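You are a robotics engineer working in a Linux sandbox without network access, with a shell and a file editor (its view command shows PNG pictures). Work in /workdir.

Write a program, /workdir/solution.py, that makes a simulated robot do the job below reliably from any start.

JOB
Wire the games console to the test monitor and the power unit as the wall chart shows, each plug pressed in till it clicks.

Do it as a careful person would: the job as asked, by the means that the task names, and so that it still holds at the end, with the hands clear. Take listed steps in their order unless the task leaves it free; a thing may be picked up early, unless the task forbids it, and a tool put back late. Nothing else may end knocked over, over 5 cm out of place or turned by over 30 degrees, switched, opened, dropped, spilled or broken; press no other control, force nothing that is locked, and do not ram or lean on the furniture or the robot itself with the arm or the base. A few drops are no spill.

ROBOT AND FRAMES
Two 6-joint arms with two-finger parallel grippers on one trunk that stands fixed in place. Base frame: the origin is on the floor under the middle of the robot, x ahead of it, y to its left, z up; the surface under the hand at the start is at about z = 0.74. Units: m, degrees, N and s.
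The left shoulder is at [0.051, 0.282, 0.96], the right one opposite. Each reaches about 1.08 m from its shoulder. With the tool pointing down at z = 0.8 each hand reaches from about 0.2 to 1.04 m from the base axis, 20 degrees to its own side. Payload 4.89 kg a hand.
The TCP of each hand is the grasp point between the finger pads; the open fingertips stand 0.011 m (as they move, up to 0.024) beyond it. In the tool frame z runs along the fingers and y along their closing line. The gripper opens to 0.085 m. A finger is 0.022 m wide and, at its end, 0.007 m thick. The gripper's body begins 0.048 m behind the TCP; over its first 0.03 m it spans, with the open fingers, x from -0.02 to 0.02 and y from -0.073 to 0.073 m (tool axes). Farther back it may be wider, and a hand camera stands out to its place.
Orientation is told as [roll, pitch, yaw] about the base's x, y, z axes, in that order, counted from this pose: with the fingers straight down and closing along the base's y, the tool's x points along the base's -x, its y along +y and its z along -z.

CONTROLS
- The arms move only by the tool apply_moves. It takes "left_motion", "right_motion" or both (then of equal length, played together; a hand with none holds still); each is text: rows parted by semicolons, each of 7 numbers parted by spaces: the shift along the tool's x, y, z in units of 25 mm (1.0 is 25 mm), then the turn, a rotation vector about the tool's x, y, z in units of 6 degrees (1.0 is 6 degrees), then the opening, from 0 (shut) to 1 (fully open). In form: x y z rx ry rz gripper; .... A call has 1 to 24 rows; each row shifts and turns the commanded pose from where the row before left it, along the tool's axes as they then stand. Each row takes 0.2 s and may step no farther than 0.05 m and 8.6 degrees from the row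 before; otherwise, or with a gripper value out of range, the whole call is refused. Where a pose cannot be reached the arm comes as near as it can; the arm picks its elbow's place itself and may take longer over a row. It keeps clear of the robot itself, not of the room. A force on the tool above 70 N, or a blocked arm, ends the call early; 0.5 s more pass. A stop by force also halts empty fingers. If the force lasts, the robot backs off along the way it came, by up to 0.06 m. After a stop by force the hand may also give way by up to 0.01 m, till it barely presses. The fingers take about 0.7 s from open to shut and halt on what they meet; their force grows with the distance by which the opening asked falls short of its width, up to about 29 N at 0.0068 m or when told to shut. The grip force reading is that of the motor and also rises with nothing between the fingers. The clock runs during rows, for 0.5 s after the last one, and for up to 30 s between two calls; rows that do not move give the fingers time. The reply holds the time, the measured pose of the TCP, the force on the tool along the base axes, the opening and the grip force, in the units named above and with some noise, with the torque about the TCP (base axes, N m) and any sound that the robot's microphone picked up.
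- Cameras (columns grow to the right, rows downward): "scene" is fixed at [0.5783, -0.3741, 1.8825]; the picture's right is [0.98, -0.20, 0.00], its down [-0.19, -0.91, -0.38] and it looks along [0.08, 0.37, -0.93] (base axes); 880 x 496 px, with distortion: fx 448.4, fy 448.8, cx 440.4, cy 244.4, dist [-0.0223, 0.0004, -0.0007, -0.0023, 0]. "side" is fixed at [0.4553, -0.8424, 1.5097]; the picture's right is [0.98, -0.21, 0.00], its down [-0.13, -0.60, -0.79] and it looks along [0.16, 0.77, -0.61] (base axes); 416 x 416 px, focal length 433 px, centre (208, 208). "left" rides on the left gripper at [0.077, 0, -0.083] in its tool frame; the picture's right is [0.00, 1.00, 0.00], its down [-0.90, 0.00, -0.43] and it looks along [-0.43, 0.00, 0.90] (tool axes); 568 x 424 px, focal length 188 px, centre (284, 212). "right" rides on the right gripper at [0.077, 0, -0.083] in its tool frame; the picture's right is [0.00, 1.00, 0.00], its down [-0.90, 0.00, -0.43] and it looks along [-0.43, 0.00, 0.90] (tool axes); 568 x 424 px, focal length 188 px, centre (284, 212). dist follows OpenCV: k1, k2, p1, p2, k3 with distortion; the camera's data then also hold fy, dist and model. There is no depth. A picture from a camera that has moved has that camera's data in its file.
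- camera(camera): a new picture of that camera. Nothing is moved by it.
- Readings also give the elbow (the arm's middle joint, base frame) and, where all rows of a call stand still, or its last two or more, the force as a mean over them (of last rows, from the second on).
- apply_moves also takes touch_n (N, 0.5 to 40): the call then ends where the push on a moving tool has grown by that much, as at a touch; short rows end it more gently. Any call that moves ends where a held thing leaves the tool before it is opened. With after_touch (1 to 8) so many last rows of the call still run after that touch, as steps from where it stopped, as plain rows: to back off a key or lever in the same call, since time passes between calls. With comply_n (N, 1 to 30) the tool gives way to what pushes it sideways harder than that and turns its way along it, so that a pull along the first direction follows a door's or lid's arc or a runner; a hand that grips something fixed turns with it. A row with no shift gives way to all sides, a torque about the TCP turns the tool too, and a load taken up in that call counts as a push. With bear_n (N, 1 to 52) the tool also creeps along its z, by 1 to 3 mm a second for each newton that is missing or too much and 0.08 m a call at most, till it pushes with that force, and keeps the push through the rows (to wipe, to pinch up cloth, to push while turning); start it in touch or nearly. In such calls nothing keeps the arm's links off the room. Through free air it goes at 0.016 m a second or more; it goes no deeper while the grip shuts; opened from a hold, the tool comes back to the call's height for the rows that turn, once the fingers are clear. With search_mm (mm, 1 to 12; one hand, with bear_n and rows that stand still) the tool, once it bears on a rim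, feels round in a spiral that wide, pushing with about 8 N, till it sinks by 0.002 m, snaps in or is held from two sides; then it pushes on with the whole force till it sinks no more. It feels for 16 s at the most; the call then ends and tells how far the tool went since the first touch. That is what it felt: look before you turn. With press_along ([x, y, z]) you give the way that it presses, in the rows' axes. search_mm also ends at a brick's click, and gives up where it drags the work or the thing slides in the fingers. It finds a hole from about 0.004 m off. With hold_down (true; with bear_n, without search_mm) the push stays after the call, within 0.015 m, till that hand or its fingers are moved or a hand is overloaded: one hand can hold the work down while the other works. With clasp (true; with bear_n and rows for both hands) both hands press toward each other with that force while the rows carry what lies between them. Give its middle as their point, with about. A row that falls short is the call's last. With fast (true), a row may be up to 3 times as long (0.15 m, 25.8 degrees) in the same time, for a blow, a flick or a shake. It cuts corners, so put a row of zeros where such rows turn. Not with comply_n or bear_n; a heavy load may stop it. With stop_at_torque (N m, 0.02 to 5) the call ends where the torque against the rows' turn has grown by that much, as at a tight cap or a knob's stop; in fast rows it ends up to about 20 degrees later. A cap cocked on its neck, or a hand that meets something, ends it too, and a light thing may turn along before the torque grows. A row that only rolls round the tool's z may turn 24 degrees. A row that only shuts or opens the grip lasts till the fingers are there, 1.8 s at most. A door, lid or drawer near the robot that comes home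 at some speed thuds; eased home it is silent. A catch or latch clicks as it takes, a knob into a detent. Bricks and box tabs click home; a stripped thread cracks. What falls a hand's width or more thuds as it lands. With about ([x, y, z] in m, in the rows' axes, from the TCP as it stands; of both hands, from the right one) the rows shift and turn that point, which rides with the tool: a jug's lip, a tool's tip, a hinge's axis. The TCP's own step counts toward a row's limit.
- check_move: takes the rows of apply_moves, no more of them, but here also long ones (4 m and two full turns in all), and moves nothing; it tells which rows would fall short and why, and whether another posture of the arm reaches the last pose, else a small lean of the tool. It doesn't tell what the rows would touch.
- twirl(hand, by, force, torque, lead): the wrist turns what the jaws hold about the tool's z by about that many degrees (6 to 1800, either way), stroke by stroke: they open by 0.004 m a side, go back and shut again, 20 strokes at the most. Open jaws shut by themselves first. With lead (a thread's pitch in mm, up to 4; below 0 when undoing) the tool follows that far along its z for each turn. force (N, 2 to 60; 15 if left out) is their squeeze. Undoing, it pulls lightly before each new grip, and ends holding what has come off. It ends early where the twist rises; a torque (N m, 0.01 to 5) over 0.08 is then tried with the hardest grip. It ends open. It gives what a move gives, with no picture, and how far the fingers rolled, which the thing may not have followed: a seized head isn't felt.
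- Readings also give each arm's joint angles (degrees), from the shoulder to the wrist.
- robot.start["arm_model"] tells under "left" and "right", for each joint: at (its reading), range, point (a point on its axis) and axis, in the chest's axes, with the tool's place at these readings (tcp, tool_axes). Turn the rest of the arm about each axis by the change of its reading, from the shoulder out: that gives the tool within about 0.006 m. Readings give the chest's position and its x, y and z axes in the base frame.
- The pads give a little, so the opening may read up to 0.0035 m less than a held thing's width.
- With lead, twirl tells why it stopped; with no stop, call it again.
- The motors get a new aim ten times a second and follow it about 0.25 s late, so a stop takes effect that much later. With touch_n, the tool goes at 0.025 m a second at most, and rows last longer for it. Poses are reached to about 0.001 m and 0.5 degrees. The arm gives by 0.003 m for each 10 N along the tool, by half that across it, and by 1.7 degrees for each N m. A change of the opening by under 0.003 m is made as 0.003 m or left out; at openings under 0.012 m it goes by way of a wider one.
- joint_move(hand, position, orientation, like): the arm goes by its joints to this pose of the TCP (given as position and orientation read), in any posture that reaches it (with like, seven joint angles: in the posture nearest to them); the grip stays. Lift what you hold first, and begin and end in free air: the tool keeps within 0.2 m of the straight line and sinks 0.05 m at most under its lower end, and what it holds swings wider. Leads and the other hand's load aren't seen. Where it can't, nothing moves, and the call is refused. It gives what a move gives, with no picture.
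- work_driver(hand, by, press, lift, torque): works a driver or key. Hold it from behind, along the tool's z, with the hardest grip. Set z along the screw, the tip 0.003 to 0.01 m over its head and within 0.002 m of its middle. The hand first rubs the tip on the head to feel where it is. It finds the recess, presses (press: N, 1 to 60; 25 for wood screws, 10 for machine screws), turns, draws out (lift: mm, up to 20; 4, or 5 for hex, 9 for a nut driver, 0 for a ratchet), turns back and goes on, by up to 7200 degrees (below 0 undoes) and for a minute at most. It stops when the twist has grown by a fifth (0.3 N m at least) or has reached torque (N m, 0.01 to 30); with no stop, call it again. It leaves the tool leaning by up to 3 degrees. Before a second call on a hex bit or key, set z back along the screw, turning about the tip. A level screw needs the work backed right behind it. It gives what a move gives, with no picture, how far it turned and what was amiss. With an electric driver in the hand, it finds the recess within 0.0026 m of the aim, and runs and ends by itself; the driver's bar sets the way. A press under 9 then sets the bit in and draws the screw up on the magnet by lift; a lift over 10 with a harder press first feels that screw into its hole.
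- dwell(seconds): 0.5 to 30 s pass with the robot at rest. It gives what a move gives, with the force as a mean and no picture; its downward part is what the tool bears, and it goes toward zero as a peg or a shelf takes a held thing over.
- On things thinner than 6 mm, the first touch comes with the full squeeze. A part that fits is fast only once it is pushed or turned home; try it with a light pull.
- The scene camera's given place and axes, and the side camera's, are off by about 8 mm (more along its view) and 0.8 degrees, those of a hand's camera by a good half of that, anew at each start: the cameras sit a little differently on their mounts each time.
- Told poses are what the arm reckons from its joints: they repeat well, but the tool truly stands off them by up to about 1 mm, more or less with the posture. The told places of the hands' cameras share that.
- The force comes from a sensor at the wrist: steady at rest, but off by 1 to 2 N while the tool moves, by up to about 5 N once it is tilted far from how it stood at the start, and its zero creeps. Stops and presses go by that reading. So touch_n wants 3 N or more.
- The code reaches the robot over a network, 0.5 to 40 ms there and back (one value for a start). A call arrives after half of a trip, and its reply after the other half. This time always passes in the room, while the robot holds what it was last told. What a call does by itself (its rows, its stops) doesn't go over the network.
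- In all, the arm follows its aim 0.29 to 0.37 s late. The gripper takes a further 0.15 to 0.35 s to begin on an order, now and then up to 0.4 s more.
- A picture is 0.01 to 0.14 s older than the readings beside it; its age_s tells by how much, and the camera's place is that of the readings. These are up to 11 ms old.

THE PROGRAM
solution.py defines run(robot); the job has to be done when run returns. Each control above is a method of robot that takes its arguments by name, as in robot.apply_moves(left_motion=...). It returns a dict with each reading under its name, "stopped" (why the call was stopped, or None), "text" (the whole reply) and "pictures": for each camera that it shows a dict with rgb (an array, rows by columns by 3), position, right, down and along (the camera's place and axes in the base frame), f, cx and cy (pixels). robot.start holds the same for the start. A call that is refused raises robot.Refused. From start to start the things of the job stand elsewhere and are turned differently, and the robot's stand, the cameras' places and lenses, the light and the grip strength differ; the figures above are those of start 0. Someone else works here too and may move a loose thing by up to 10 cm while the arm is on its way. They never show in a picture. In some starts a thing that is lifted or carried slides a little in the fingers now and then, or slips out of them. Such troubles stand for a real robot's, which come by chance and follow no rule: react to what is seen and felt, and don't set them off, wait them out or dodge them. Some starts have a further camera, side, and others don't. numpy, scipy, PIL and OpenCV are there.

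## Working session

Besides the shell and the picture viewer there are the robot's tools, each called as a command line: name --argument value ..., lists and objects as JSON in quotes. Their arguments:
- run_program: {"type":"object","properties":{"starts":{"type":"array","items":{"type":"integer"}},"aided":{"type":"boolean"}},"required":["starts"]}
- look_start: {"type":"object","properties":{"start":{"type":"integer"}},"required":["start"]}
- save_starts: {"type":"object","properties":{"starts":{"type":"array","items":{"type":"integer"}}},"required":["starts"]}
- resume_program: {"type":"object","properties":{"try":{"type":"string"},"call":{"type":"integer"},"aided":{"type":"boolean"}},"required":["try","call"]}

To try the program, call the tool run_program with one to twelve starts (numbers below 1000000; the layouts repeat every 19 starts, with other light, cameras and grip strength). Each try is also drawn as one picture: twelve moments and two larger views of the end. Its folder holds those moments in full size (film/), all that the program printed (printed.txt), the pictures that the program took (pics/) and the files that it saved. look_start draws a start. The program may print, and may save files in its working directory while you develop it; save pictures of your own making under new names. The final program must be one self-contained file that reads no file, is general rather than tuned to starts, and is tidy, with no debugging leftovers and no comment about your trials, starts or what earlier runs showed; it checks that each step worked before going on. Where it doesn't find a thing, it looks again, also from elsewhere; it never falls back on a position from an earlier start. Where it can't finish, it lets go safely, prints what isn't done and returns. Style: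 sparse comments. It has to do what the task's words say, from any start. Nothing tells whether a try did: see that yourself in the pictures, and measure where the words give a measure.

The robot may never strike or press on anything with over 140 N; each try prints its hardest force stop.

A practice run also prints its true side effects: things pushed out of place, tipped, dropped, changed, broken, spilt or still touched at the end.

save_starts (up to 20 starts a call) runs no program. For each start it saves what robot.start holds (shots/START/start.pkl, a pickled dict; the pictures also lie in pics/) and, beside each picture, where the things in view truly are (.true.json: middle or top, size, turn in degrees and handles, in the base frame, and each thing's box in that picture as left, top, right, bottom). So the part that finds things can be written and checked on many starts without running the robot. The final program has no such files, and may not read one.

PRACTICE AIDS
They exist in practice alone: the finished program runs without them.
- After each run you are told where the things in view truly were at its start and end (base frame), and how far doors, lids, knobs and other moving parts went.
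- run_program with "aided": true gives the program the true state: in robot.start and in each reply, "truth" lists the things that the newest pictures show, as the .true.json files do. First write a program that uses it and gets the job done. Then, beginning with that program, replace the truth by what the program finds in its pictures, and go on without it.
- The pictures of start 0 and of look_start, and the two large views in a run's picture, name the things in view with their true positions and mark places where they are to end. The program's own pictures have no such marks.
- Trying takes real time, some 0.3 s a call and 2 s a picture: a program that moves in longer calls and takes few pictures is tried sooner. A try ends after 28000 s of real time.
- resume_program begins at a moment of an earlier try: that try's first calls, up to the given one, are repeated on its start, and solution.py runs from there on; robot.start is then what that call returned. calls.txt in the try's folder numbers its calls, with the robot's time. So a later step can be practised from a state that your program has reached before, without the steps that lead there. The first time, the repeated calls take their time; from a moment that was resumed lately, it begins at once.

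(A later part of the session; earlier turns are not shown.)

```bash
cd /workdir && wc -l src/*.py && cat src/a_base.py
```

```text
  194 src/a_base.py
  167 src/b_units.py
  232 src/c_plugs.py
  596 src/d_job.py
   46 src/dev_tail.py
 1235 total
import cv2
import numpy as np
from scipy import ndimage, optimize
from scipy.spatial.transform import Rotation

HANDS = ("left", "right")
SIDE = {"left": 1.0, "right": -1.0}
UP = np.array([0.0, 0.0, 1.0])
DOWNWARD = np.diag([-1.0, 1.0, -1.0])
TABLE = 0.74
FULL_WIDTH = 0.085
AJAR = 0.022
TIP = 0.024
GIVE = 0.0003
ARM_LENGTH, WRIST_ASIDE, WRIST_LINK, HAND_LENGTH = 0.817, 0.127, 0.1, 0.242
LENS = np.array([0.077, 0.0, -0.083])
LENS_TILT = 25.5
# Where the gripper, at most ajar, begins in its camera's picture: pixels beside and below the TCP.
GRIPPER_OUTLINE = ([0, 30, 40, 48, 85, 270], [-40, -40, -29, 7, 12, 153])


def heading(yaw):
    return np.array([np.cos(np.radians(yaw)), np.sin(np.radians(yaw)), 0.0])


def wrap(angle):
    return (angle + 180.0) % 360.0 - 180.0


def axes(angles):
    return Rotation.from_euler("xyz", angles, degrees=True).as_matrix() @ DOWNWARD


class Arm:
    """One hand: keeps the commanded pose (position; roll, pitch, yaw) and turns goals into rows."""

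    def __init__(self, robot, name):
        self.robot, self.name = robot, name
        self.reply = robot.start
        self.position, self.angles = self.reading("position"), self.reading("orientation")
        self.opening = AJAR
        self.mount = np.zeros(6)
        self.table = TABLE
        self.clicked = False
        self.shoulder = np.add(robot.start["chest position"], robot.start["arm_model"][name]["point"][0])

    def reading(self, key):
        return np.array(self.reply[f"{self.name}_{key}"], float)

    def resume(self):
        """Goes on from the measured pose."""
        turned = self.reading("orientation")
        self.position, self.angles = self.reading("position"), self.angles + wrap(turned - self.angles)

    def bearing(self, wrist):
        """The direction of the arm's plane when its wrist is at a place."""
        x, y, _ = wrist - self.shoulder
        return np.degrees(np.arctan2(y, x) + SIDE[self.name] * np.arcsin(min(1, WRIST_ASIDE / np.hypot(x, y))))

    def reaches(self, position, angles=(0, 0, 0), spare=0.005):
        fingers = axes(angles)[:, 2]
        wrist = position - HAND_LENGTH * fingers
        across = heading(self.bearing(wrist) + 90)
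        link = np.cross(fingers, across)
        span = wrist - WRIST_LINK * link / np.linalg.norm(link) - self.shoulder
        return np.linalg.norm(span - (span @ across) * across) < ARM_LENGTH - spare

    def nearest_yaw(self, position, yaw):
        """The yaw, or the nearest one that the last joint allows there."""
        middle = self.bearing(position)
        return middle + float(np.clip(wrap(yaw - middle), -165, 165))

    def rows(self, position, angles, step):
        shift, turn = position - self.position, angles - self.angles
        count = int(max(1, np.ceil(np.linalg.norm(shift) / step), np.ceil(np.linalg.norm(turn) / 7.5)))
        rows = []
        for i in range(count):
            before, after = (axes(self.angles + turn * k / count) for k in (i, i + 1))
            spin = Rotation.from_matrix(before.T @ after).as_rotvec(degrees=True)
            rows.append([*(before.T @ shift / count / 0.025), *(spin / 6), self.opening / FULL_WIDTH])
        return rows

    def listen(self, reply):
        self.reply = reply
        self.clicked |= any(sound in reply["text"].partition("heard")[2] for sound in ("snap", "click"))

    def send(self, rows, **options):
        text = ";".join(" ".join(f"{v:.5f}" for v in row) for row in rows)
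        self.listen(self.robot.apply_moves(**{f"{self.name}_motion": text}, **options))
        return self.reply["stopped"]

    def move(self, position, angles=None, step=0.04, opening=None, **options):
        """Goes in a straight line; true if the goal was reached."""
        position = np.array(position, float)
        angles = self.angles if angles is None else np.array(angles, float)
        if opening is not None:
            self.opening = opening
        rows = self.rows(position, angles, step)
        for first in range(0, len(rows), 24):
            if self.send(rows[first:first + 24], **options):
                break
        self.angles = angles
        self.resume()
        if self.reply["stopped"] or np.linalg.norm(self.position - position) > 0.004 or np.abs(self.angles - angles).max() > 2.5:
            return False
        self.position, self.angles = position, angles
        return True

    def press(self, direction, force, seconds, turn=(0, 0, 0), about=(0, 0, 0), **options):
        """Creeps along a direction till it pushes with that force, meanwhile turning about a point of the tool."""
        count = round(seconds / 0.2)
        rows = [[0, 0, 0, *(np.array(turn) / 6 / count), self.opening / FULL_WIDTH]] * count
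        if np.any(about):
            options["about"] = [float(v) for v in about]
        self.send(rows, bear_n=force, press_along=[float(v) for v in axes(self.angles).T @ direction], **options)
        self.position = self.reading("position")

    def smear(self, shift, force):
        """Slides over the bench while bearing down on it."""
        rows = self.rows(self.position + shift, self.angles, 0.004)
        for first in range(0, len(rows), 24):
            if self.send(rows[first:first + 24], bear_n=force, press_along=[float(v) for v in axes(self.angles).T @ -UP]):
                break
        self.resume()

    def ease(self, direction):
        """Takes back the push that a press leaves on."""
        for _ in range(4):
            push = -self.reading("ft_force") @ direction
            if push > 2.5:
                self.move(self.position - GIVE * push * direction)
        self.rest()

    def grip(self, opening):
        self.opening = opening
        self.send([[0, 0, 0, 0, 0, 0, opening / FULL_WIDTH]])
        return float(self.reading("width"))

    def holds(self):
        return self.reading("width") > 0.0015

    def has_plug(self):
        return self.reading("width") > 0.009

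    def rest(self):
        self.listen(self.robot.dwell(seconds=0.5))
        self.resume()

    def look(self):
        self.rest()
        return View(self.robot.camera(camera=self.name)["pictures"][self.name], self.mount)

    def aim(self, lens, angles):
        """Puts the hand's camera at a place."""
        return self.move(lens - axes(angles) @ LENS, angles)

    def face(self, target, back, up, spin=0.0, yaw=0.0):
        """Looks at a target from behind and above, the camera rolled by spin, the target clear of the fingers."""
        slope = np.degrees(np.arctan2(back, up))
        turn = (Rotation.from_euler("ZYZ", [yaw, -slope, spin], degrees=True)
                * Rotation.from_euler("y", LENS_TILT - 15, degrees=True))
        return self.aim(target - back * heading(yaw) + up * UP, turn.as_euler("xyz", degrees=True))


class View:
    """A hand camera's picture; mount is the camera's shift and turn from its told place."""

    def __init__(self, picture, mount):
        self.picture = picture
        self.rgb = picture["rgb"]
        told = np.array([picture["right"], picture["down"], picture["along"]], float).T
        self.axes = told @ Rotation.from_rotvec(mount[3:]).as_matrix()
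        self.position = np.array(picture["position"], float) + told @ mount[:3]
        self.f, self.centre = picture["f"], np.array([picture["cx"], picture["cy"]])
        self.tool = told @ Rotation.from_euler("xz", [-LENS_TILT, 90], degrees=True).as_matrix().T
        self.tcp = picture["position"] - self.tool @ LENS

    def project(self, points):
        local = (points - self.position) @ self.axes
        return self.centre + self.f * local[..., :2] / np.maximum(local[..., 2:], 1e-4)

    def on_level(self, pixel, height):
        ray = self.axes @ np.append((pixel - self.centre) / self.f, 1)
        return self.position + ray * (height - self.position[2]) / ray[2]

    def sample(self, points):
        """Colours at rows x columns of points, and where neither the frame nor the gripper hides them."""
        px = self.project(points).astype(np.float32)
        u, v = px[..., 0], px[..., 1]
        colours = cv2.remap(self.rgb.astype(np.float32), u, v, cv2.INTER_LINEAR, borderMode=cv2.BORDER_REPLICATE)
        column, row = self.project(self.tcp)
        gripper = np.minimum(row + np.interp(np.abs(u - column), *GRIPPER_OUTLINE), self.rgb.shape[0] - 2)
        seen = (u > 1) & (u < self.rgb.shape[1] - 2) & (v > 1) & (v < gripper)
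        return colours, seen
```

```bash
cd /workdir && cat src/b_units.py
```

```text
SOCKET_HEIGHT = 0.038
RINGS = {"yellow": (200, 165, 30), "white": (205, 205, 200), "red": (170, 40, 38), "grey": (115, 118, 125)}
HOLE_RADIUS = {"yellow": 0.0045, "white": 0.0045, "red": 0.0045, "grey": 0.003}
RING_RADIUS = 0.01
# Per unit: width, panel colour, and the sockets (label, colour, place from the middle to the right).
UNITS = {
    "console": (0.26, (170, 166, 155), [("VIDEO", "yellow", -0.093), ("L", "white", -0.051),
                                        ("R", "red", -0.009), ("9 V", "grey", 0.0918)]),
    "monitor": (0.22, (52, 53, 55), [("VIDEO", "yellow", -0.078), ("L", "white", -0.036),
                                     ("R", "red", 0.006), ("12 V", "grey", 0.076)]),
    "power unit": (0.15, (40, 80, 115), [("9 V", "grey", -0.036), ("12 V", "grey", 0.036)]),
}


def normalised(rows):
    rows = rows - rows.mean(-1, keepdims=True)
    return rows / np.sqrt((rows ** 2).sum(-1, keepdims=True) + 25.0 * rows.shape[-1])


def socket_pattern():
    """Sample places round a socket's middle (across, up) and their kinds: hole, ring, panel."""
    def circle(radius, degrees):
        return [(radius * np.cos(a), radius * np.sin(a)) for a in np.radians(degrees)]
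    hole, ring = circle(0.001, range(0, 360, 120)), circle(0.007, range(0, 360, 45))
    panel = circle(0.015, (-30, 0, 25, 155, 180, 210)) + circle(0.022, (-15, 10, 170, 195))
    return np.array(hole + ring + panel), np.repeat([0, 1, 2], [len(hole), len(ring), len(panel)])


def search_units(view, names, height, low, high, cell=0.002):
    """Best (score, front middle, yaw) of each unit between two corners, by its row of sockets."""
    xs, ys = np.arange(low[0], high[0], cell), np.arange(low[1], high[1], cell)
    grid = np.stack([*np.meshgrid(xs, ys, indexing="ij"), np.full((len(xs), len(ys)), height)], -1)
    places, kinds = socket_pattern()
    samples = [view.sample(grid + (0, -across, up)) for across, up in places]
    seen = np.all([s[1] for s in samples], 0)
    colours = normalised(np.concatenate([s[0] for s in samples], -1))
    found = {}
    for name in names:
        _, panel, sockets = UNITS[name]
        maps = {}
        for colour in {s[1] for s in sockets}:
            model = np.array([(25, 25, 25), RINGS[colour], panel], np.float32)[kinds]
            maps[colour] = ndimage.maximum_filter(colours @ normalised(model.ravel()) * seen, (3, 1))
        best = (-1.0, None, None)
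        for yaw in np.arange(-30, 31, 2.0):
            total = sum(ndimage.shift(maps[colour], np.round(-place * heading(yaw - 90)[:2] / cell), order=0)
                        for _, colour, place in sockets) / len(sockets)
            peak = np.unravel_index(np.argmax(total), total.shape)
            if total[peak] > best[0]:
                best = (float(total[peak]), grid[peak].copy(), yaw)
        found[name] = best
    return found


def find_socket(view, guess, yaw, panel, colour, reach, cell=0.0005):
    """The pixel of a socket's middle near a guess, or None."""
    half, slack = int(0.0125 / cell), int(reach / cell)
    steps = np.arange(-half - slack, half + slack + 1) * cell
    across = heading(yaw - 90)
    patch, seen = view.sample(guess + steps[None, :, None] * across - steps[:, None, None] * UP)
    inner = steps[slack:-slack]
    radius = np.hypot(inner[:, None], inner[None, :])
    kinds = (radius > HOLE_RADIUS[colour]).astype(int) + (radius > RING_RADIUS)
    model = np.array([(25, 25, 25), RINGS[colour], panel], np.float32)[kinds]
    pixel = np.linalg.norm(guess - view.position) / view.f
    model = cv2.GaussianBlur(model, (0, 0), 0.7 * pixel / cell)
    mask = np.repeat((radius < 0.0125)[..., None], 3, -1).astype(np.float32)
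    score = np.nan_to_num(cv2.matchTemplate(patch, model, cv2.TM_CCOEFF_NORMED, mask=mask), posinf=0)
    row, column = np.unravel_index(np.argmax(score), score.shape)
    if score[row, column] < 0.75 or min(row, column) < 1 or max(row, column) >= 2 * slack:
        return None
    if seen[row:row + len(inner), column:column + len(inner)].mean() < 0.8:
        return None
    down, right = row - slack + vertex(score[row - 1:row + 2, column]), column - slack + vertex(score[row, column - 1:column + 2])
    return view.project(guess + right * cell * across - down * cell * UP)


def vertex(three):
    return 0.5 * (three[0] - three[2]) / min(three[0] - 2 * three[1] + three[2], -1e-9)


class Unit:
    """A box on the bench: the middle of its front at socket height, and the way its plugs go in."""

    def __init__(self, name, front, yaw):
        self.name, self.front, self.yaw = name, np.array(front, float), float(yaw)
        self.width, self.panel, sockets = UNITS[name]
        self.sockets = {label: (colour, place) for label, colour, place in sockets}
        self.seated = set()
        self.backed = False

    def free(self):
        return [label for label in self.sockets if label not in self.seated]

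    def socket(self, label):
        return self.front + self.sockets[label][1] * heading(self.yaw - 90)

    def distance(self, points):
        """How far points stand from the unit, seen from above."""
        offset = points - self.front
        return np.hypot(np.maximum(-offset @ heading(self.yaw), 0),
                        np.maximum(np.abs(offset @ heading(self.yaw + 90)) - self.width / 2, 0))

    def sightings(self, view, reach, labels):
        found = {label: find_socket(view, self.socket(label), self.yaw, self.panel, self.sockets[label][0], reach) for label in labels}
        return {label: pixel for label, pixel in found.items() if pixel is not None}

    def refit(self, view, label=None):
        """Corrects the unit's pose by its free sockets, if the wanted one, or else any, is seen."""
        places = {name: view.on_level(pixel, self.front[2]) for name, pixel in self.sightings(view, 0.014, self.free()).items()}
        # A socket could be mistaken for another of its colour, so those have to be seen together.
        colours = {self.sockets[name][0] for name in [*places, label] if name}
        if not places or any(name not in places and self.sockets[name][0] in colours for name in self.free()):
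            return False
        first, *_, last = list(places) * 2
        span = places[first] - places[last]
        if np.linalg.norm(span) > 0.06:
            self.yaw = float(np.degrees(np.arctan2(-span[0], span[1])))
        self.front = self.front + np.mean([places[name] - self.socket(name) for name in ([label] if label else places)], 0)
        return True

    def seek(self, view, reach=0.12):
        """Finds the unit afresh within reach of its known place."""
        corner = np.array([reach + 0.05, reach + self.width / 2, 0])
        score, front, yaw = search_units(view, [self.name], self.front[2], self.front - corner, self.front + corner)[self.name]
        note("seek", self.name, score, front - self.front, yaw)
        if score < 0.75 - 0.25 * len(self.seated) / len(self.sockets):
            return False
        self.front, self.yaw = front, float(yaw)
        return self.refit(view)


def adjust(units, sightings):
    """Fits a camera's mount and the units' poses to sightings (picture, unit's name, label, pixel)."""
    names = sorted({s[1] for s in sightings})

    def unpack(values):
        return {name: Unit(name, [*pose[:2], values[6]], pose[2] * 100) for name, pose in zip(names, values[7:].reshape(-1, 3))}

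    def residuals(values):
        fitted = unpack(values)
        views = {id(p): View(p, values[:6]) for p in {id(s[0]): s[0] for s in sightings}.values()}
        errors = [views[id(p)].project(fitted[name].socket(label)) - pixel for p, name, label, pixel in sightings]
        return np.concatenate([*errors, values[:3] / 0.02, values[3:6] / 0.04])

    start = np.concatenate([np.zeros(6), [units[names[0]].front[2]],
                            *[[*units[name].front[:2], units[name].yaw / 100] for name in names]])
    fit = optimize.least_squares(residuals, start, loss="soft_l1", f_scale=0.4, x_scale=0.01)
    return fit.x[:6], unpack(fit.x), float(np.median(np.abs(fit.fun[:-6])))


def calibrate(units, pictures):
    """A camera's mount, the units' poses and the misfit in pixels, from several pictures of the sockets."""
    mount, units, misfit = np.zeros(6), dict(units), np.inf
    for reach in (0.03, 0.012, 0.005):
        sightings = [(picture, name, label, pixel) for picture in pictures for name, unit in units.items()
                     if np.linalg.norm(unit.front - picture["position"]) < 0.45
                     for label, pixel in unit.sightings(View(picture, mount), reach, unit.sockets).items()]
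        if len(sightings) < 10:
            return mount, units, np.inf
        mount, fitted, misfit = adjust(units, sightings)
        units.update(fitted)
    if len({id(s[0]) for s in sightings}) < 4:
        misfit = np.inf
    return mount, units, misfit
```

```bash
cd /workdir && cat src/c_plugs.py
```

```text
COLOURS = ("yellow", "white", "red", "grey")
PLUG_RADIUS = 0.006
CELL = 0.001
BENCH_DEPTH = 0.35
# From the middle of a plug's body: its half length, the end of the strain relief, the end of the metal tip.
BODY, RELIEF, NOSE = 0.0135, -0.022, 0.022
GRIP_BACK = 0.005
# The rims that show on a held plug: place along it, radius, and how far they are trusted.
RIMS = ((RELIEF, 0.0027, 0.4), (-BODY, 0.0057, 1.0), (BODY - 0.004, 0.0057, -0.5), (BODY, 0.0057, 1.0))


class Plug:
    """A loose plug: the middle of its body, the way its tip points and, for a grey one, its lead's voltage."""

    def __init__(self, colour, middle, yaw, score, lead=None):
        self.colour, self.middle, self.yaw, self.score, self.lead = colour, middle, yaw, score, lead

    def apart(self, other):
        return float(np.linalg.norm((self.middle - other.middle)[:2]))


def plug_model(colour, blur):
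    """How a plug looks in its colour's map; rows run from the cord to the tip."""
    along, across = np.mgrid[-38:35, -13:14] * CELL
    body = (np.abs(along) < BODY) & (np.abs(across) < PLUG_RADIUS)
    cord = (along < 0) & (np.abs(across) < np.where(along > RELIEF, 0.0035, 0.002))
    tip = (along > 0) & (along < NOSE) & (np.abs(across) < 0.0035)
    model = np.maximum(body, 0.8 * cord).astype(np.float32)
    if colour == "white":
        model -= 1.2 * cv2.GaussianBlur(np.maximum(model, tip), (0, 0), 4) * (model == 0)
    if colour == "grey":
        model = np.maximum(model, 0.3 * tip).astype(np.float32)
    return cv2.GaussianBlur(model, (0, 0), blur / CELL)


def tones_of(colours):
    """Brightness, blueness and redness, on a scale where light and colour cast only add."""
    logs = np.log(colours + 8)
    return np.stack([logs.mean(-1), logs[..., 2] - logs[..., :2].mean(-1), logs[..., 0] - logs[..., 1]], -1)


def level_grid(low, high, cell):
    cells = np.mgrid[:int((high[0] - low[0]) / cell), :int((high[1] - low[1]) / cell), :1]
    return np.array([low[0], low[1], TABLE + PLUG_RADIUS]) + np.moveaxis(cells[..., 0], 0, -1) * cell


class Plan:
    """A picture laid flat on the bench, as one map for each colour of lead."""

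    def __init__(self, view, centre, half, bench):
        points = level_grid(centre[:2] - half, centre[:2] + half, CELL)
        self.view, self.low = view, points[0, 0]
        colours, self.seen = view.sample(points)
        self.seen &= (points[..., 0] > bench.rail - BENCH_DEPTH + 0.004) & (points[..., 0] < bench.rail + 0.05)
        for unit in bench.units.values():
            self.seen &= unit.distance(points) > 0.002
        top, shown = view.sample(level_grid((bench.rail - 0.33, bench.middle - 0.36), (bench.rail - 0.03, bench.middle + 0.36), 0.01))
        self.tones = tones_of(colours) - np.median(tones_of(top[shown] if shown.any() else top[0]), 0)
        self.tones -= self.side_tables()
        self.tones -= self.bare_bench()
        light, blue, red = np.moveaxis(self.tones, -1, 0)
        yellow, scarlet = np.clip((-blue - red) / 0.8, 0, 1), np.clip((red + 0.3 * blue) / 0.8, 0, 1)
        tinted = np.clip(3 * (yellow + scarlet), 0, 1)
        grey = 0.6 * np.clip(blue / 0.07, 0, 1.2) * np.clip(-light / 0.1, 0, 1) + 0.4 * np.clip(-light / 0.3, 0, 1)
        self.maps = {"yellow": yellow, "red": scarlet, "white": np.clip(light / 0.2, -1, 1.3) * (1 - tinted) - tinted,
                     "grey": grey * (1 - tinted) * np.clip((light + 1.2) / 0.4, 0, 1)}
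        self.maps = {colour: (values * self.seen).astype(np.float32) for colour, values in self.maps.items()}
        disc = cv2.getStructuringElement(cv2.MORPH_ELLIPSE, (11, 11))
        ridge = cv2.morphologyEx(light.astype(np.float32), cv2.MORPH_TOPHAT, disc)
        masks = {"yellow": yellow > 0.5, "red": scarlet > 0.5, "grey": cv2.GaussianBlur(self.maps["grey"], (0, 0), 1) > 0.55,
                 "white": (self.maps["white"] > 0.2) & ((ridge > 0.14) | (light > 0.14))}
        self.masks = {colour: ndimage.binary_opening(mask & self.seen, np.ones((2, 2))) for colour, mask in masks.items()}
        self.anything = np.any(list(self.masks.values()), 0)
        for colour, values in self.maps.items():
            hidden = ndimage.binary_dilation(self.foreign(colour))
            self.maps[colour] = np.where(hidden, cv2.morphologyEx(values, cv2.MORPH_CLOSE, disc), values)

    def foreign(self, colour):
        return np.any([mask for other, mask in self.masks.items() if other != colour], 0)

    def side_tables(self):
        """The tint that the tables beside the bench add to each cell."""
        ground = ndimage.median_filter(cv2.resize(self.tones, None, fx=0.2, fy=0.2, interpolation=cv2.INTER_AREA), (9, 9, 1))
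        tinted = ndimage.binary_erosion(np.linalg.norm(ground[..., 1:], axis=-1) > 0.2, iterations=2, border_value=1)
        if not tinted.any():
            return 0.0
        away, nearest = ndimage.distance_transform_edt(~tinted, return_indices=True)
        ground = cv2.resize(ground[tuple(nearest)] * (away < 6)[..., None], self.seen.shape[::-1], interpolation=cv2.INTER_NEAREST)
        own = np.linalg.norm((self.tones - ground)[..., 1:], axis=-1) / np.maximum(np.linalg.norm(ground[..., 1:], axis=-1), 0.2)
        return ground * np.clip(1.25 - 1.6 * own, 0, 1)[..., None]

    def bare_bench(self):
        """The bench's own tones under the leads; wide things of other tones are taken out of seen."""
        small = cv2.resize(self.tones, None, fx=0.2, fy=0.2, interpolation=cv2.INTER_AREA)
        neutral = (np.abs(small[..., 1:]).max(-1) < 0.12) & (np.abs(small[..., 0]) < 0.9)
        bench = ndimage.binary_closing(np.pad(neutral, 4, "edge"), iterations=4)[4:-4, 4:-4]
        size = self.seen.shape[::-1]
        self.seen &= cv2.resize(bench.astype(np.uint8), size, interpolation=cv2.INTER_NEAREST) > 0
        bare = neutral & (cv2.resize(self.seen.astype(np.float32), neutral.shape[::-1], interpolation=cv2.INTER_AREA) > 0.9)
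        weights = bare.astype(np.float32)
        for _ in range(3):
            total = cv2.GaussianBlur(weights, (0, 0), 4)[..., None]
            smooth = cv2.GaussianBlur(small * weights[..., None], (0, 0), 4) / (total + 1e-4)
            weights = bare * np.exp(-(((small - smooth) / (0.2, 0.03, 0.03)) ** 2).sum(-1)).astype(np.float32)
        return cv2.resize(smooth.astype(np.float32), size)

    def patch(self, values, middle, yaw, rows, columns):
        """A map cut out round a place, its rows running along yaw."""
        forward, left = heading(yaw)[1::-1], heading(yaw + 90)[1::-1]
        origin = (middle - self.low)[1::-1] / CELL + rows[0] * forward + columns[0] * left
        return cv2.warpAffine(values, np.stack([left, forward, origin], 1), (columns[1] - columns[0] + 1, rows[1] - rows[0] + 1),
                              flags=cv2.INTER_LINEAR | cv2.WARP_INVERSE_MAP)

    def match(self, colour, model, middle, yaw, slack):
        patch = self.patch(self.maps[colour], middle, yaw, (-38 - slack, 34 + slack), (-13 - slack, 13 + slack))
        product = cv2.matchTemplate(patch, model - model.mean(), cv2.TM_CCORR) / model.size
        box = np.full_like(model, 1 / model.size)
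        spread = cv2.matchTemplate(patch * patch, box, cv2.TM_CCORR) - cv2.matchTemplate(patch, box, cv2.TM_CCORR) ** 2
        scores = product / (model.std() * np.sqrt(np.maximum(spread, 0) + 0.1 * model.var()))
        row, column = np.unravel_index(np.argmax(scores), scores.shape)
        shift = (row - slack) * heading(yaw) + (column - slack) * heading(yaw + 90)
        return Plug(colour, middle + shift * CELL, wrap(yaw), float(scores[row, column]))

    def around(self, values, plug, along, across):
        """A map between two places along a plug and to both sides of it, in cells."""
        return self.patch(np.ascontiguousarray(values, np.float32), plug.middle, plug.yaw, along, (-across, across))

    def plausible(self, plug):
        """Whether it is in full view, as thick as a plug, and goes on as a thinner cord."""
        def thickness(along, across):
            return np.maximum(self.around(self.maps[plug.colour], plug, along, across), 0).sum(1).mean()
        body = min(thickness(along, 8) for along in ((-12, -5), (-4, 3), (4, 10)))
        cord = thickness((-38, -26), 6)
        if self.around(self.seen, plug, (-30, 20), 7).mean() < 0.9 or cord > 0.8 * body:
            return False
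        if plug.colour == "grey":
            return body > 6.5 and cord > 0.15 * body and 0.03 < self.around(self.tones[..., 1], plug, (-10, 10), 3).mean() < 0.11
        return body > (4.5 if plug.colour == "white" else 6.5)

    def plugs(self, colour, least=0.6):
        """The plugs of one colour, the surest first."""
        thick = cv2.GaussianBlur(np.maximum(self.maps[colour], 0), (0, 0), 4)
        peaks = np.argwhere((thick == ndimage.maximum_filter(thick, 11)) & (thick > 0.2))
        fits = []
        for peak in sorted(peaks, key=lambda p: -thick[tuple(p)])[:25]:
            middle = self.low + np.append(peak, 0) * CELL
            model = plug_model(colour, 0.0005 + 0.8 * np.linalg.norm(middle - self.view.position) / self.view.f)
            best = max((self.match(colour, model, middle, yaw, 9) for yaw in range(0, 360, 12)), key=lambda p: p.score)
            if best.score > least - 0.05:
                fits.append(max((self.match(colour, model, best.middle, best.yaw + turn, 2) for turn in range(-8, 9, 2)),
                                key=lambda p: p.score))
        found = []
        for plug in sorted(fits, key=lambda p: -p.score):
            if plug.score > least and self.plausible(plug) and not any(overlapping(plug, other) for other in found):
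                found.append(plug)
        return found

    def covered(self, plug):
        """Whether another lead runs over the plug."""
        return self.around(self.foreign(plug.colour), plug, (-17, 12), 3).sum() > 14

    def neighbours(self, plug):
        """How much of other leads lies in the fingers' way, on the plug's right and left."""
        beside = self.around(self.anything, plug, (-18, 10), 15).sum(0)
        near = self.around(self.foreign(plug.colour), plug, (-18, 10), 15).sum(0)
        return beside[:6].sum() + near[6:15].sum(), beside[-6:].sum() + near[16:-6].sum()

    def cord(self, plug, step=0.005):
        """Places along a plug's cord, each with the way that leads back to the plug."""
        own, others = (cv2.GaussianBlur(mask.astype(np.float32), (0, 0), 1.5)
                       for mask in (self.masks[plug.colour], self.foreign(plug.colour)))
        spot, spots = Plug(plug.colour, plug.middle + RELIEF * heading(plug.yaw), plug.yaw, 0), []

        def support(turn):
            shown, hidden = (self.patch(values, spot.middle, spot.yaw + turn, (-32, -2), (0, 0))[::-1, 0] for values in (own, others))
            return shown[:15].mean() + min(hidden[:15].mean(), 0.7 * shown[15:].mean()) - abs(turn) / 400

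        while len(spots) < 30:
            turn = max(range(-28, 29, 4), key=support)
            if support(turn) < 0.13:
                break
            spot = Plug(plug.colour, spot.middle - step * heading(spot.yaw + turn), spot.yaw + turn, 0)
            spots.append(spot)
        return spots

    def clutter(self, spot):
        """How much besides the cord itself lies where the fingers would pinch it."""
        others = self.around(self.anything | ~self.seen, spot, (-14, 14), 17)
        others[:, 12:23] = self.around(self.foreign(spot.colour), spot, (-14, 14), 5)
        return others.sum()

    def room(self, points):
        """The distance from places to the nearest lead or edge."""
        free = ndimage.distance_transform_edt(np.pad(self.seen & ~self.anything, 1))[1:-1, 1:-1] * CELL
        return ndimage.map_coordinates(free, np.moveaxis((points - self.low)[..., :2] / CELL, -1, 0), order=0)


def overlapping(plug, other):
    offset = plug.middle - other.middle
    return abs(offset @ heading(other.yaw)) < 0.028 and abs(offset @ heading(other.yaw + 90)) < 0.009


def match_up(old, new, reach):
    """Pairs of the same plugs in two lists, the nearest first; and what is left over of each list."""
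    pairs, old, new = [], list(old), list(new)
    for a, b in sorted(((a, b) for a in old for b in new), key=lambda pair: pair[0].apart(pair[1])):
        if a in old and b in new and a.apart(b) < reach:
            pairs.append((a, b))
            old.remove(a)
            new.remove(b)
    return pairs, old, new


def held_pose(views, colour, drop):
    """The tip (tool axes) and the nose-down pitch of the plug in the fingers, by the rims of its parts."""
    ahead, pitch = np.meshgrid(np.arange(-0.004, 0.0141, 0.00025), np.radians(np.arange(-16, 27)), indexing="ij")
    zero = np.zeros_like(pitch)
    along, top = np.stack([-np.cos(pitch), zero, np.sin(pitch)], -1), np.stack([-np.sin(pitch), zero, -np.cos(pitch)], -1)
    middle = np.stack([-ahead, zero, drop - 0.009 * np.abs(np.sin(pitch))], -1)
    arc = np.radians(np.arange(-40, 41, 10))[:, None, None, None]
    score = -((ahead - GRIP_BACK) / 0.02) ** 2 - 0.3 * np.abs(pitch)
    for place, radius, weight in RIMS + ((NOSE, HOLE_RADIUS[colour] - 0.0004, 0.4),):
        rim = middle + place * along + radius * (np.cos(arc) * top + np.sin(arc) * np.array([0, 1, 0]))
        for view in views:
            before, behind = (np.log(view.sample(view.tcp + (rim + (shift, 0, 0)).reshape(len(arc), -1, 3) @ view.tool.T)[0] + 20)
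                              for shift in (-0.0006, 0.0006))
            step = np.linalg.norm((before - behind).mean(0), axis=-1).reshape(pitch.shape)
            score = score + weight * np.sqrt(step) / len(views)
    best = np.unravel_index(np.argmax(score), score.shape)
    return middle[best] + NOSE * along[best], float(np.degrees(pitch[best]))
```

```bash
cd /workdir && sed -n 1,300p src/d_job.py
```

```text
TRAVEL_HEIGHT = 0.105
LEAD_LENGTH = 0.53
UNIT_HEIGHT = 0.066
# The ajar gripper's half sizes along the tool's x and y, and the height over its fingertips.
GRIPPER_SHAPE = ((0.011, 0.018, 0), (0.012, 0.025, 0.005), (0.014, 0.025, 0.04), (0.02, 0.044, 0.047),
                 (0.02, 0.049, 0.057), (0.02, 0.053, 0.066), (0.02, 0.058, 0.08))
SURE = 0.78
PHONO = ("VIDEO", "L", "R")
OTHER_SUPPLY = {"9 V": "12 V", "12 V": "9 V"}


class Bench:
    def __init__(self, robot):
        self.arms = {name: Arm(robot, name) for name in HANDS}
        self.units, self.loose, self.duds = {}, [], []
        self.middle, self.rail = -0.07, np.inf
        self.parked = set()

    def rise(self, arm, height=TRAVEL_HEIGHT):
        if arm.position[2] < TABLE + height - 0.002:
            arm.move([*arm.position[:2], TABLE + height])

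    def park(self, arm):
        if arm.name not in self.parked:
            self.rise(arm, 0.15)
            arm.move([0.5, self.middle + SIDE[arm.name] * 0.55, TABLE + 0.26], [0, 0, 0])
            self.parked.add(arm.name)

    def use(self, name):
        """That arm, with the other one out of its way."""
        self.park(self.arms[HANDS[name == "left"]])
        self.parked.discard(name)
        return self.arms[name]

    def seats(self, *outs):
        """Places so far out in front of the sockets that have their plugs."""
        return [unit.socket(label) - out * heading(unit.yaw) for unit in self.units.values() for label in unit.seated for out in outs]

    def find_units(self):
        best = {}
        for back, aside, pitch in ((0.42, 0.2, -42), (0.5, 0.3, -36), (0.36, 0.25, -48)):
            for arm in self.arms.values():
                arm.aim(np.array([back, self.middle + SIDE[arm.name] * aside, TABLE + 0.26]), [0, pitch, 0])
            for arm in self.arms.values():
                for name, fit in search_units(arm.look(), UNITS, TABLE + SOCKET_HEIGHT, (0.55, -0.75), (1.1, 0.55)).items():
                    best[name] = max(best.get(name, fit), fit, key=lambda f: f[0])
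            note("units", best)
            if min(fit[0] for fit in best.values()) > 0.75:
                self.units = {name: Unit(name, *fit[1:]) for name, fit in best.items()}
                console, power = self.units["console"], self.units["power unit"]
                self.middle = (console.front[1] + console.width / 2 + power.front[1] - power.width / 2) / 2
                return True
        return False

    def calibrate(self, arm, names):
        """Finds how the hand's camera sits, and measures the units with it."""
        target, pictures = np.mean([self.units[name].front for name in names], 0), []
        for views in (((0.28, 0.12, 0, 0), (0.21, 0.14, 45, 30), (0.11, 0.17, 0, 0), (0.21, 0.14, -45, -30)),
                      ((0.18, 0.16, -25, -15), (0.24, 0.18, 0, 0), (0.18, 0.16, 25, 15))):
            for view in views:
                arm.face(target, *view)
                pictures.append(arm.look().picture)
            mount, units, misfit = calibrate(self.units, pictures)
            note("calibrated", arm.name, mount, misfit, {n: (units[n].front, units[n].yaw) for n in names})
            if misfit < 0.3:
                arm.mount = mount
                self.units.update({name: units[name] for name in names})
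                return True
        return False

    def locate(self, arm, unit):
        self.rise(arm)
        for back, up, yaw in ((0.14, 0.17, 0), (0.26, 0.2, 0), (0.18, 0.2, 25), (0.18, 0.2, -25)):
            arm.face(unit.front, back, up, yaw=yaw)
            view = arm.look()
            if unit.refit(view) or unit.seek(view):
                note("located", unit.name, unit.front, unit.yaw)
                return True
        return False

    def shove(self, arm, unit, place):
        """Pushes on a unit's front with the shut fingers till it stands still."""
        forward = heading(unit.yaw)
        spot = unit.front + place * heading(unit.yaw - 90) - 0.03 * forward + 0.019 * UP
        arm.move(spot + 0.075 * UP, [0, -15, unit.yaw], opening=0)
        arm.rest()
        if arm.move(spot, step=0.005, touch_n=5):
            firm = False
            while not firm and (arm.position - spot) @ forward < 0.17:
                before = arm.position
                arm.press(forward, 28, 2.4)
                firm = arm.reading("ft_force") @ forward < -25 or (arm.position - before) @ forward < 0.001
            slid = (arm.position - spot) @ forward - 0.014
            unit.front = unit.front + slid * (1 - abs(place) / unit.width) * forward
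            note("shoved", unit.name, place, slid)
            arm.ease(forward)
            arm.move(arm.position - 0.01 * forward)
        self.rise(arm)
        arm.opening = AJAR

    def back_up(self, unit):
        """Eases a unit square against the rail behind it, which takes the push of the plugs; false if it isn't found."""
        def nearest_arm(place):
            return self.use("left" if unit.front[1] - place > 0 else "right")

        def shoved(place):
            self.shove(nearest_arm(place), unit, place)
            return self.locate(nearest_arm(place), unit)

        gap = np.mean([place for _, place in unit.sockets.values()][-2:]) if unit.seated else 0.0
        found = self.locate(nearest_arm(gap), unit)
        if found and unit.front[0] < self.rail - 0.003:
            found = shoved(gap)
        if found and abs(unit.yaw) > 1.2:
            found = shoved(-np.sign(unit.yaw) * (unit.width / 2 - 0.013))
        unit.backed = found
        return found

    def study(self, view, centre, half, colours, expected=None):
        """Brings the list of loose plugs up to date from one picture."""
        plan = Plan(view, centre, half, self)
        seats = [view.on_level(view.project(seat), plan.low[2]) for seat in self.seats(BODY)]
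        found = [plug for colour in colours for plug in plan.plugs(colour, 0.68 if colour == "grey" else 0.58)
                 if all(np.linalg.norm(plug.middle - seat) > 0.015 for seat in seats)
                 and not any(dud.colour == colour and dud.apart(plug) < 0.015 and plug.score < SURE for dud in self.duds)]
        gone = [old for old in self.loose if old.colour in colours and (
            old is expected or plan.around(plan.seen, old, (-30, 20), 7).mean() > 0.95
            or any(new.colour == old.colour and overlapping(new, old) for new in found))]
        self.loose = [old for old in self.loose if old not in gone] + found
        pairs, lost, new = match_up(*([p for p in plugs if p.colour == "grey"] for plugs in (gone, found)), 0.025)
        if len(lost) == len(new) == 1:
            pairs += match_up(lost, new, 0.15)[0]
        for old, plug in pairs:
            plug.lead = old.lead
        note("found", [(p.colour[0] + (p.lead or ""), p.middle[:2].round(3), round(p.yaw), round(p.score, 2)) for p in found])
        return plan, found

    def survey(self, arm, aside, colours=COLOURS, height=0.3, back=0.18):
        """Looks down on a strip of the bench, so far to the left of its middle."""
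        side = SIDE[arm.name]
        centre = np.array([self.rail - back, self.middle + aside, TABLE + height])
        self.rise(arm)
        arm.aim(centre + (0, -0.02 * side, 0), [0, 0, 90 * side])
        return self.study(arm.look(), centre, np.array([0.25, 0.2]), colours)

    def wanted(self, colour=None, label=None):
        """How many sockets of a colour, or with a label, are still free."""
        return sum(unit.sockets[free][0] == colour or free == label for unit in self.units.values() for free in unit.free())

    def choose(self, colour, label, side, any_end=False):
        """The loose plug for a socket: of those that may go there, the farthest to one side."""
        count = self.wanted(colour)
        plugs = sorted((p for p in self.loose if p.colour == colour), key=lambda p: (p.lead is None, -p.score))[:count]
        if colour == "grey":
            other = OTHER_SUPPLY[label]
            if sum(p.lead == other for p in plugs) == self.wanted(label=other):
                for plug in plugs:
                    plug.lead = plug.lead or label
            own = [p for p in plugs if p.lead == label]
            if own or self.wanted(label=label) < 2 or side < 0:
                plugs, count = own, self.wanted(label=label)
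            else:
                plugs = [p for p in plugs if p.lead is None]
        plug = max(plugs, key=lambda p: side * p.middle[1], default=None)
        return plug if plug and (any_end or len(plugs) == count or side * (plug.middle[1] - self.middle) > 0) else None

    def search(self, colour, label, side):
        """Looks the bench over till there is a plug for a socket."""
        views = [(side * aside, 0.3, 0.18) for aside in (0.29, 0.45, 0.1, -0.1, -0.29, -0.45)]
        views += [(side * aside, 0.24, back) for aside in (0.5, 0.35, 0.2, 0.05, -0.1, -0.3) for back in (0.1, 0.27)]
        for aside, height, back in views:
            if self.choose(colour, label, side):
                break
            self.survey(self.use("left" if aside > 0 else "right"), aside, [colour], height, back)
        return self.choose(colour, label, side, any_end=True)

    def look_at(self, arm, plug, aside=0.0):
        over = plug.middle + 0.02 * heading(plug.yaw) + aside * heading(plug.yaw + 90) + 0.1 * UP
        self.rise(arm)
        arm.move(over, [0, 0, arm.nearest_yaw(over, plug.yaw)], opening=AJAR)
        return arm.look()

    def inspect(self, arm, plug):
        """The plug as seen from close above, with the plan of that picture; or None."""
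        for _ in range(3):
            plan, found = self.study(self.look_at(arm, plug), plug.middle, 0.17, COLOURS, plug)
            found = [p for p in found if p.colour == plug.colour]
            if not found:
                break
            plug, expected = min(found, key=plug.apart), plug
            if plug.apart(expected) < 0.02 and abs(wrap(plug.yaw - expected.yaw)) < 25:
                return plug, plan
        return None, None

    def overhung(self, arm, plug, plan):
        """Whether another lead lies or hangs over the plug; seen from its side, a hanging one covers it."""
        right, left = plan.neighbours(plug)
        note("neighbours", round(right), round(left), "covered", plan.covered(plug))
        if plan.covered(plug):
            return True
        for amount, aside in ((right, -0.045), (left, 0.045)):
            if amount > 25:
                view = self.look_at(arm, plug, aside)
                if Plan(view, plug.middle, 0.09, self).covered(plug):
                    return True
        return False

    def clears(self, place, angles, opening=AJAR):
        """Whether the gripper, its fingertips at a place on the bench, keeps off the units and the seated plugs."""
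        shape = np.array([(a * x, b * (y - (AJAR - opening) / 2), -z) for a in (-1, 0, 1) for b in (-1, 0, 1) for x, y, z in GRIPPER_SHAPE])
        points = np.append(place[:2], TABLE) + shape @ axes(angles).T
        points = points[points[:, 2] < TABLE + UNIT_HEIGHT + 0.003]
        low = points[points[:, 2] < TABLE + SOCKET_HEIGHT + 0.012]
        return (all(unit.distance(points).min() > 0.003 for unit in self.units.values())
                and all(np.linalg.norm((low - seat)[:, :2], axis=1).min() > 0.012 for seat in self.seats(0.005, 0.02, 0.035)))

    def lean(self, plug):
        """The least roll with which the gripper gets at a plug, or None."""
        place = plug.middle - GRIP_BACK * heading(plug.yaw)
        return next((roll for roll in sorted(range(-16, 17, 4), key=abs) if self.clears(place, [roll, 0, plug.yaw])), None)

    def pinch(self, arm, place, yaw, roll, opening, lift):
        """Comes down till the fingertips touch and shuts; gives the width, or infinity if the way down was blocked."""
        angles = [roll, 0, arm.nearest_yaw(place, yaw)]
        up = -axes(angles)[:, 2]
        corner = (opening / 2 + 0.007) * np.sin(np.radians(abs(roll)))
        floor = np.append(place[:2], arm.table + PLUG_RADIUS) + (TIP + (corner - PLUG_RADIUS) / up[2]) * up
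        arm.move(floor + 0.08 * up, angles, opening=opening)
        arm.rest()
        if arm.move(floor + 0.008 * up, angles, step=0.005, touch_n=5):
            arm.move(floor - 0.008 * up, step=0.002, touch_n=4)
        touch = (arm.position - floor) @ up
        if touch > 0.0055:
            note("blocked at", touch)
            return np.inf
        if abs(touch) < 0.0015 and not roll:
            arm.table += touch
        arm.move(floor + (touch + (lift if touch < 0.0015 else 0.0003)) * up, angles)
        width = arm.grip(0)
        note("pinched", "roll", roll, "touch %.4f width %.4f" % (touch, width), "table %.4f" % arm.table)
        return width

    def let_go(self, arm, opening=AJAR):
        arm.grip(opening)
        arm.move(arm.position - 0.02 * axes(arm.angles)[:, 2], step=0.008)
        self.rise(arm)
        arm.opening = AJAR

    def carry(self, arm, position, angles=None):
        """Moves the held lead; false if it caught on something or was lost."""
        arrived = arm.move(position, angles, step=0.02, touch_n=6)
        if not arrived:
            note("carry ended", (arm.reply["stopped"] or "")[20:90], arm.position - position, arm.reading("ft_force"), arm.reading("width"))
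        return arrived and arm.holds()

    def take(self, arm, plug, roll, crowded):
        """Picks a plug up; gives how far its axis lies beyond the TCP, or None."""
        width = self.pinch(arm, plug.middle - GRIP_BACK * heading(plug.yaw), plug.yaw, roll,
                           0.017 if crowded or roll else AJAR, 0.0003 if roll else 0.0015)
        higher = arm.table + TIP + 0.0043 - arm.position[2]
        if 0.0129 < width < AJAR and higher > 0.001:
            # A cord beside the plug is in the jaws too: pinch above it.
            arm.grip(0.019)
            arm.move(arm.position + higher * UP)
            width = arm.grip(0)
            note("pinched higher", width)
        if not 0.0105 < width < 0.0129:
            self.let_go(arm)
            if width < 0.008 and plug.score < SURE:
                self.loose.remove(plug)
                self.duds.append(plug)
            return None
        self.loose.remove(plug)
        drop = (arm.position[2] - arm.table - PLUG_RADIUS) / np.cos(np.radians(roll))
        self.carry(arm, arm.position - 0.02 * heading(plug.yaw) + 0.004 * UP)
        return drop

    def pull_out(self, arm, plug, plan, buried):
        """Drags a plug that cannot be pinched into the open, with the shut fingertips pressed on its cord."""
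        holds = [(plan.clutter(spot) + (2 if buried else 10) * i + 5 * k, spot, spot.middle - (back, 0, 0), [0, pitch, yaw])
                 for i, spot in enumerate(plan.cord(plug)[2:])
                 for k, (pitch, yaw, back) in enumerate(((0, arm.nearest_yaw(spot.middle, spot.yaw), 0), (-10, 0, 0), (-10, 0, 0.006)))]
        holds = [hold for hold in holds if self.clears(*hold[2:], opening=0) and arm.reaches(hold[2] + TIP * UP, hold[3])]
        if not holds:
            note("no place on the cord")
            return False
        cost, spot, place, angles = min(holds, key=lambda hold: hold[0])
        note("pulling out", plug.colour, "at", spot.middle, angles, "cost", cost, "of", len(holds), "buried", buried)
        away = max(0, 0.085 - min(unit.distance(end.middle) for unit in self.units.values() for end in (plug, spot)))
        shift = -(min(spot.apart(plug), 0.1) * buried + 0.012) * heading(spot.yaw) - (away, 0, 0)
        floor = np.append(place[:2], arm.table) - TIP * axes(angles)[:, 2]
        arm.move(floor + 0.08 * UP, angles, opening=0)
        arm.rest()
        if arm.move(floor + 0.014 * UP, step=0.005, touch_n=5):
            arm.move(floor - 0.004 * UP, step=0.002, touch_n=3)
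        pressed = arm.position[2] - floor[2] < 0.011
        note("on the cord", arm.position[2] - floor[2])
        if pressed:
```

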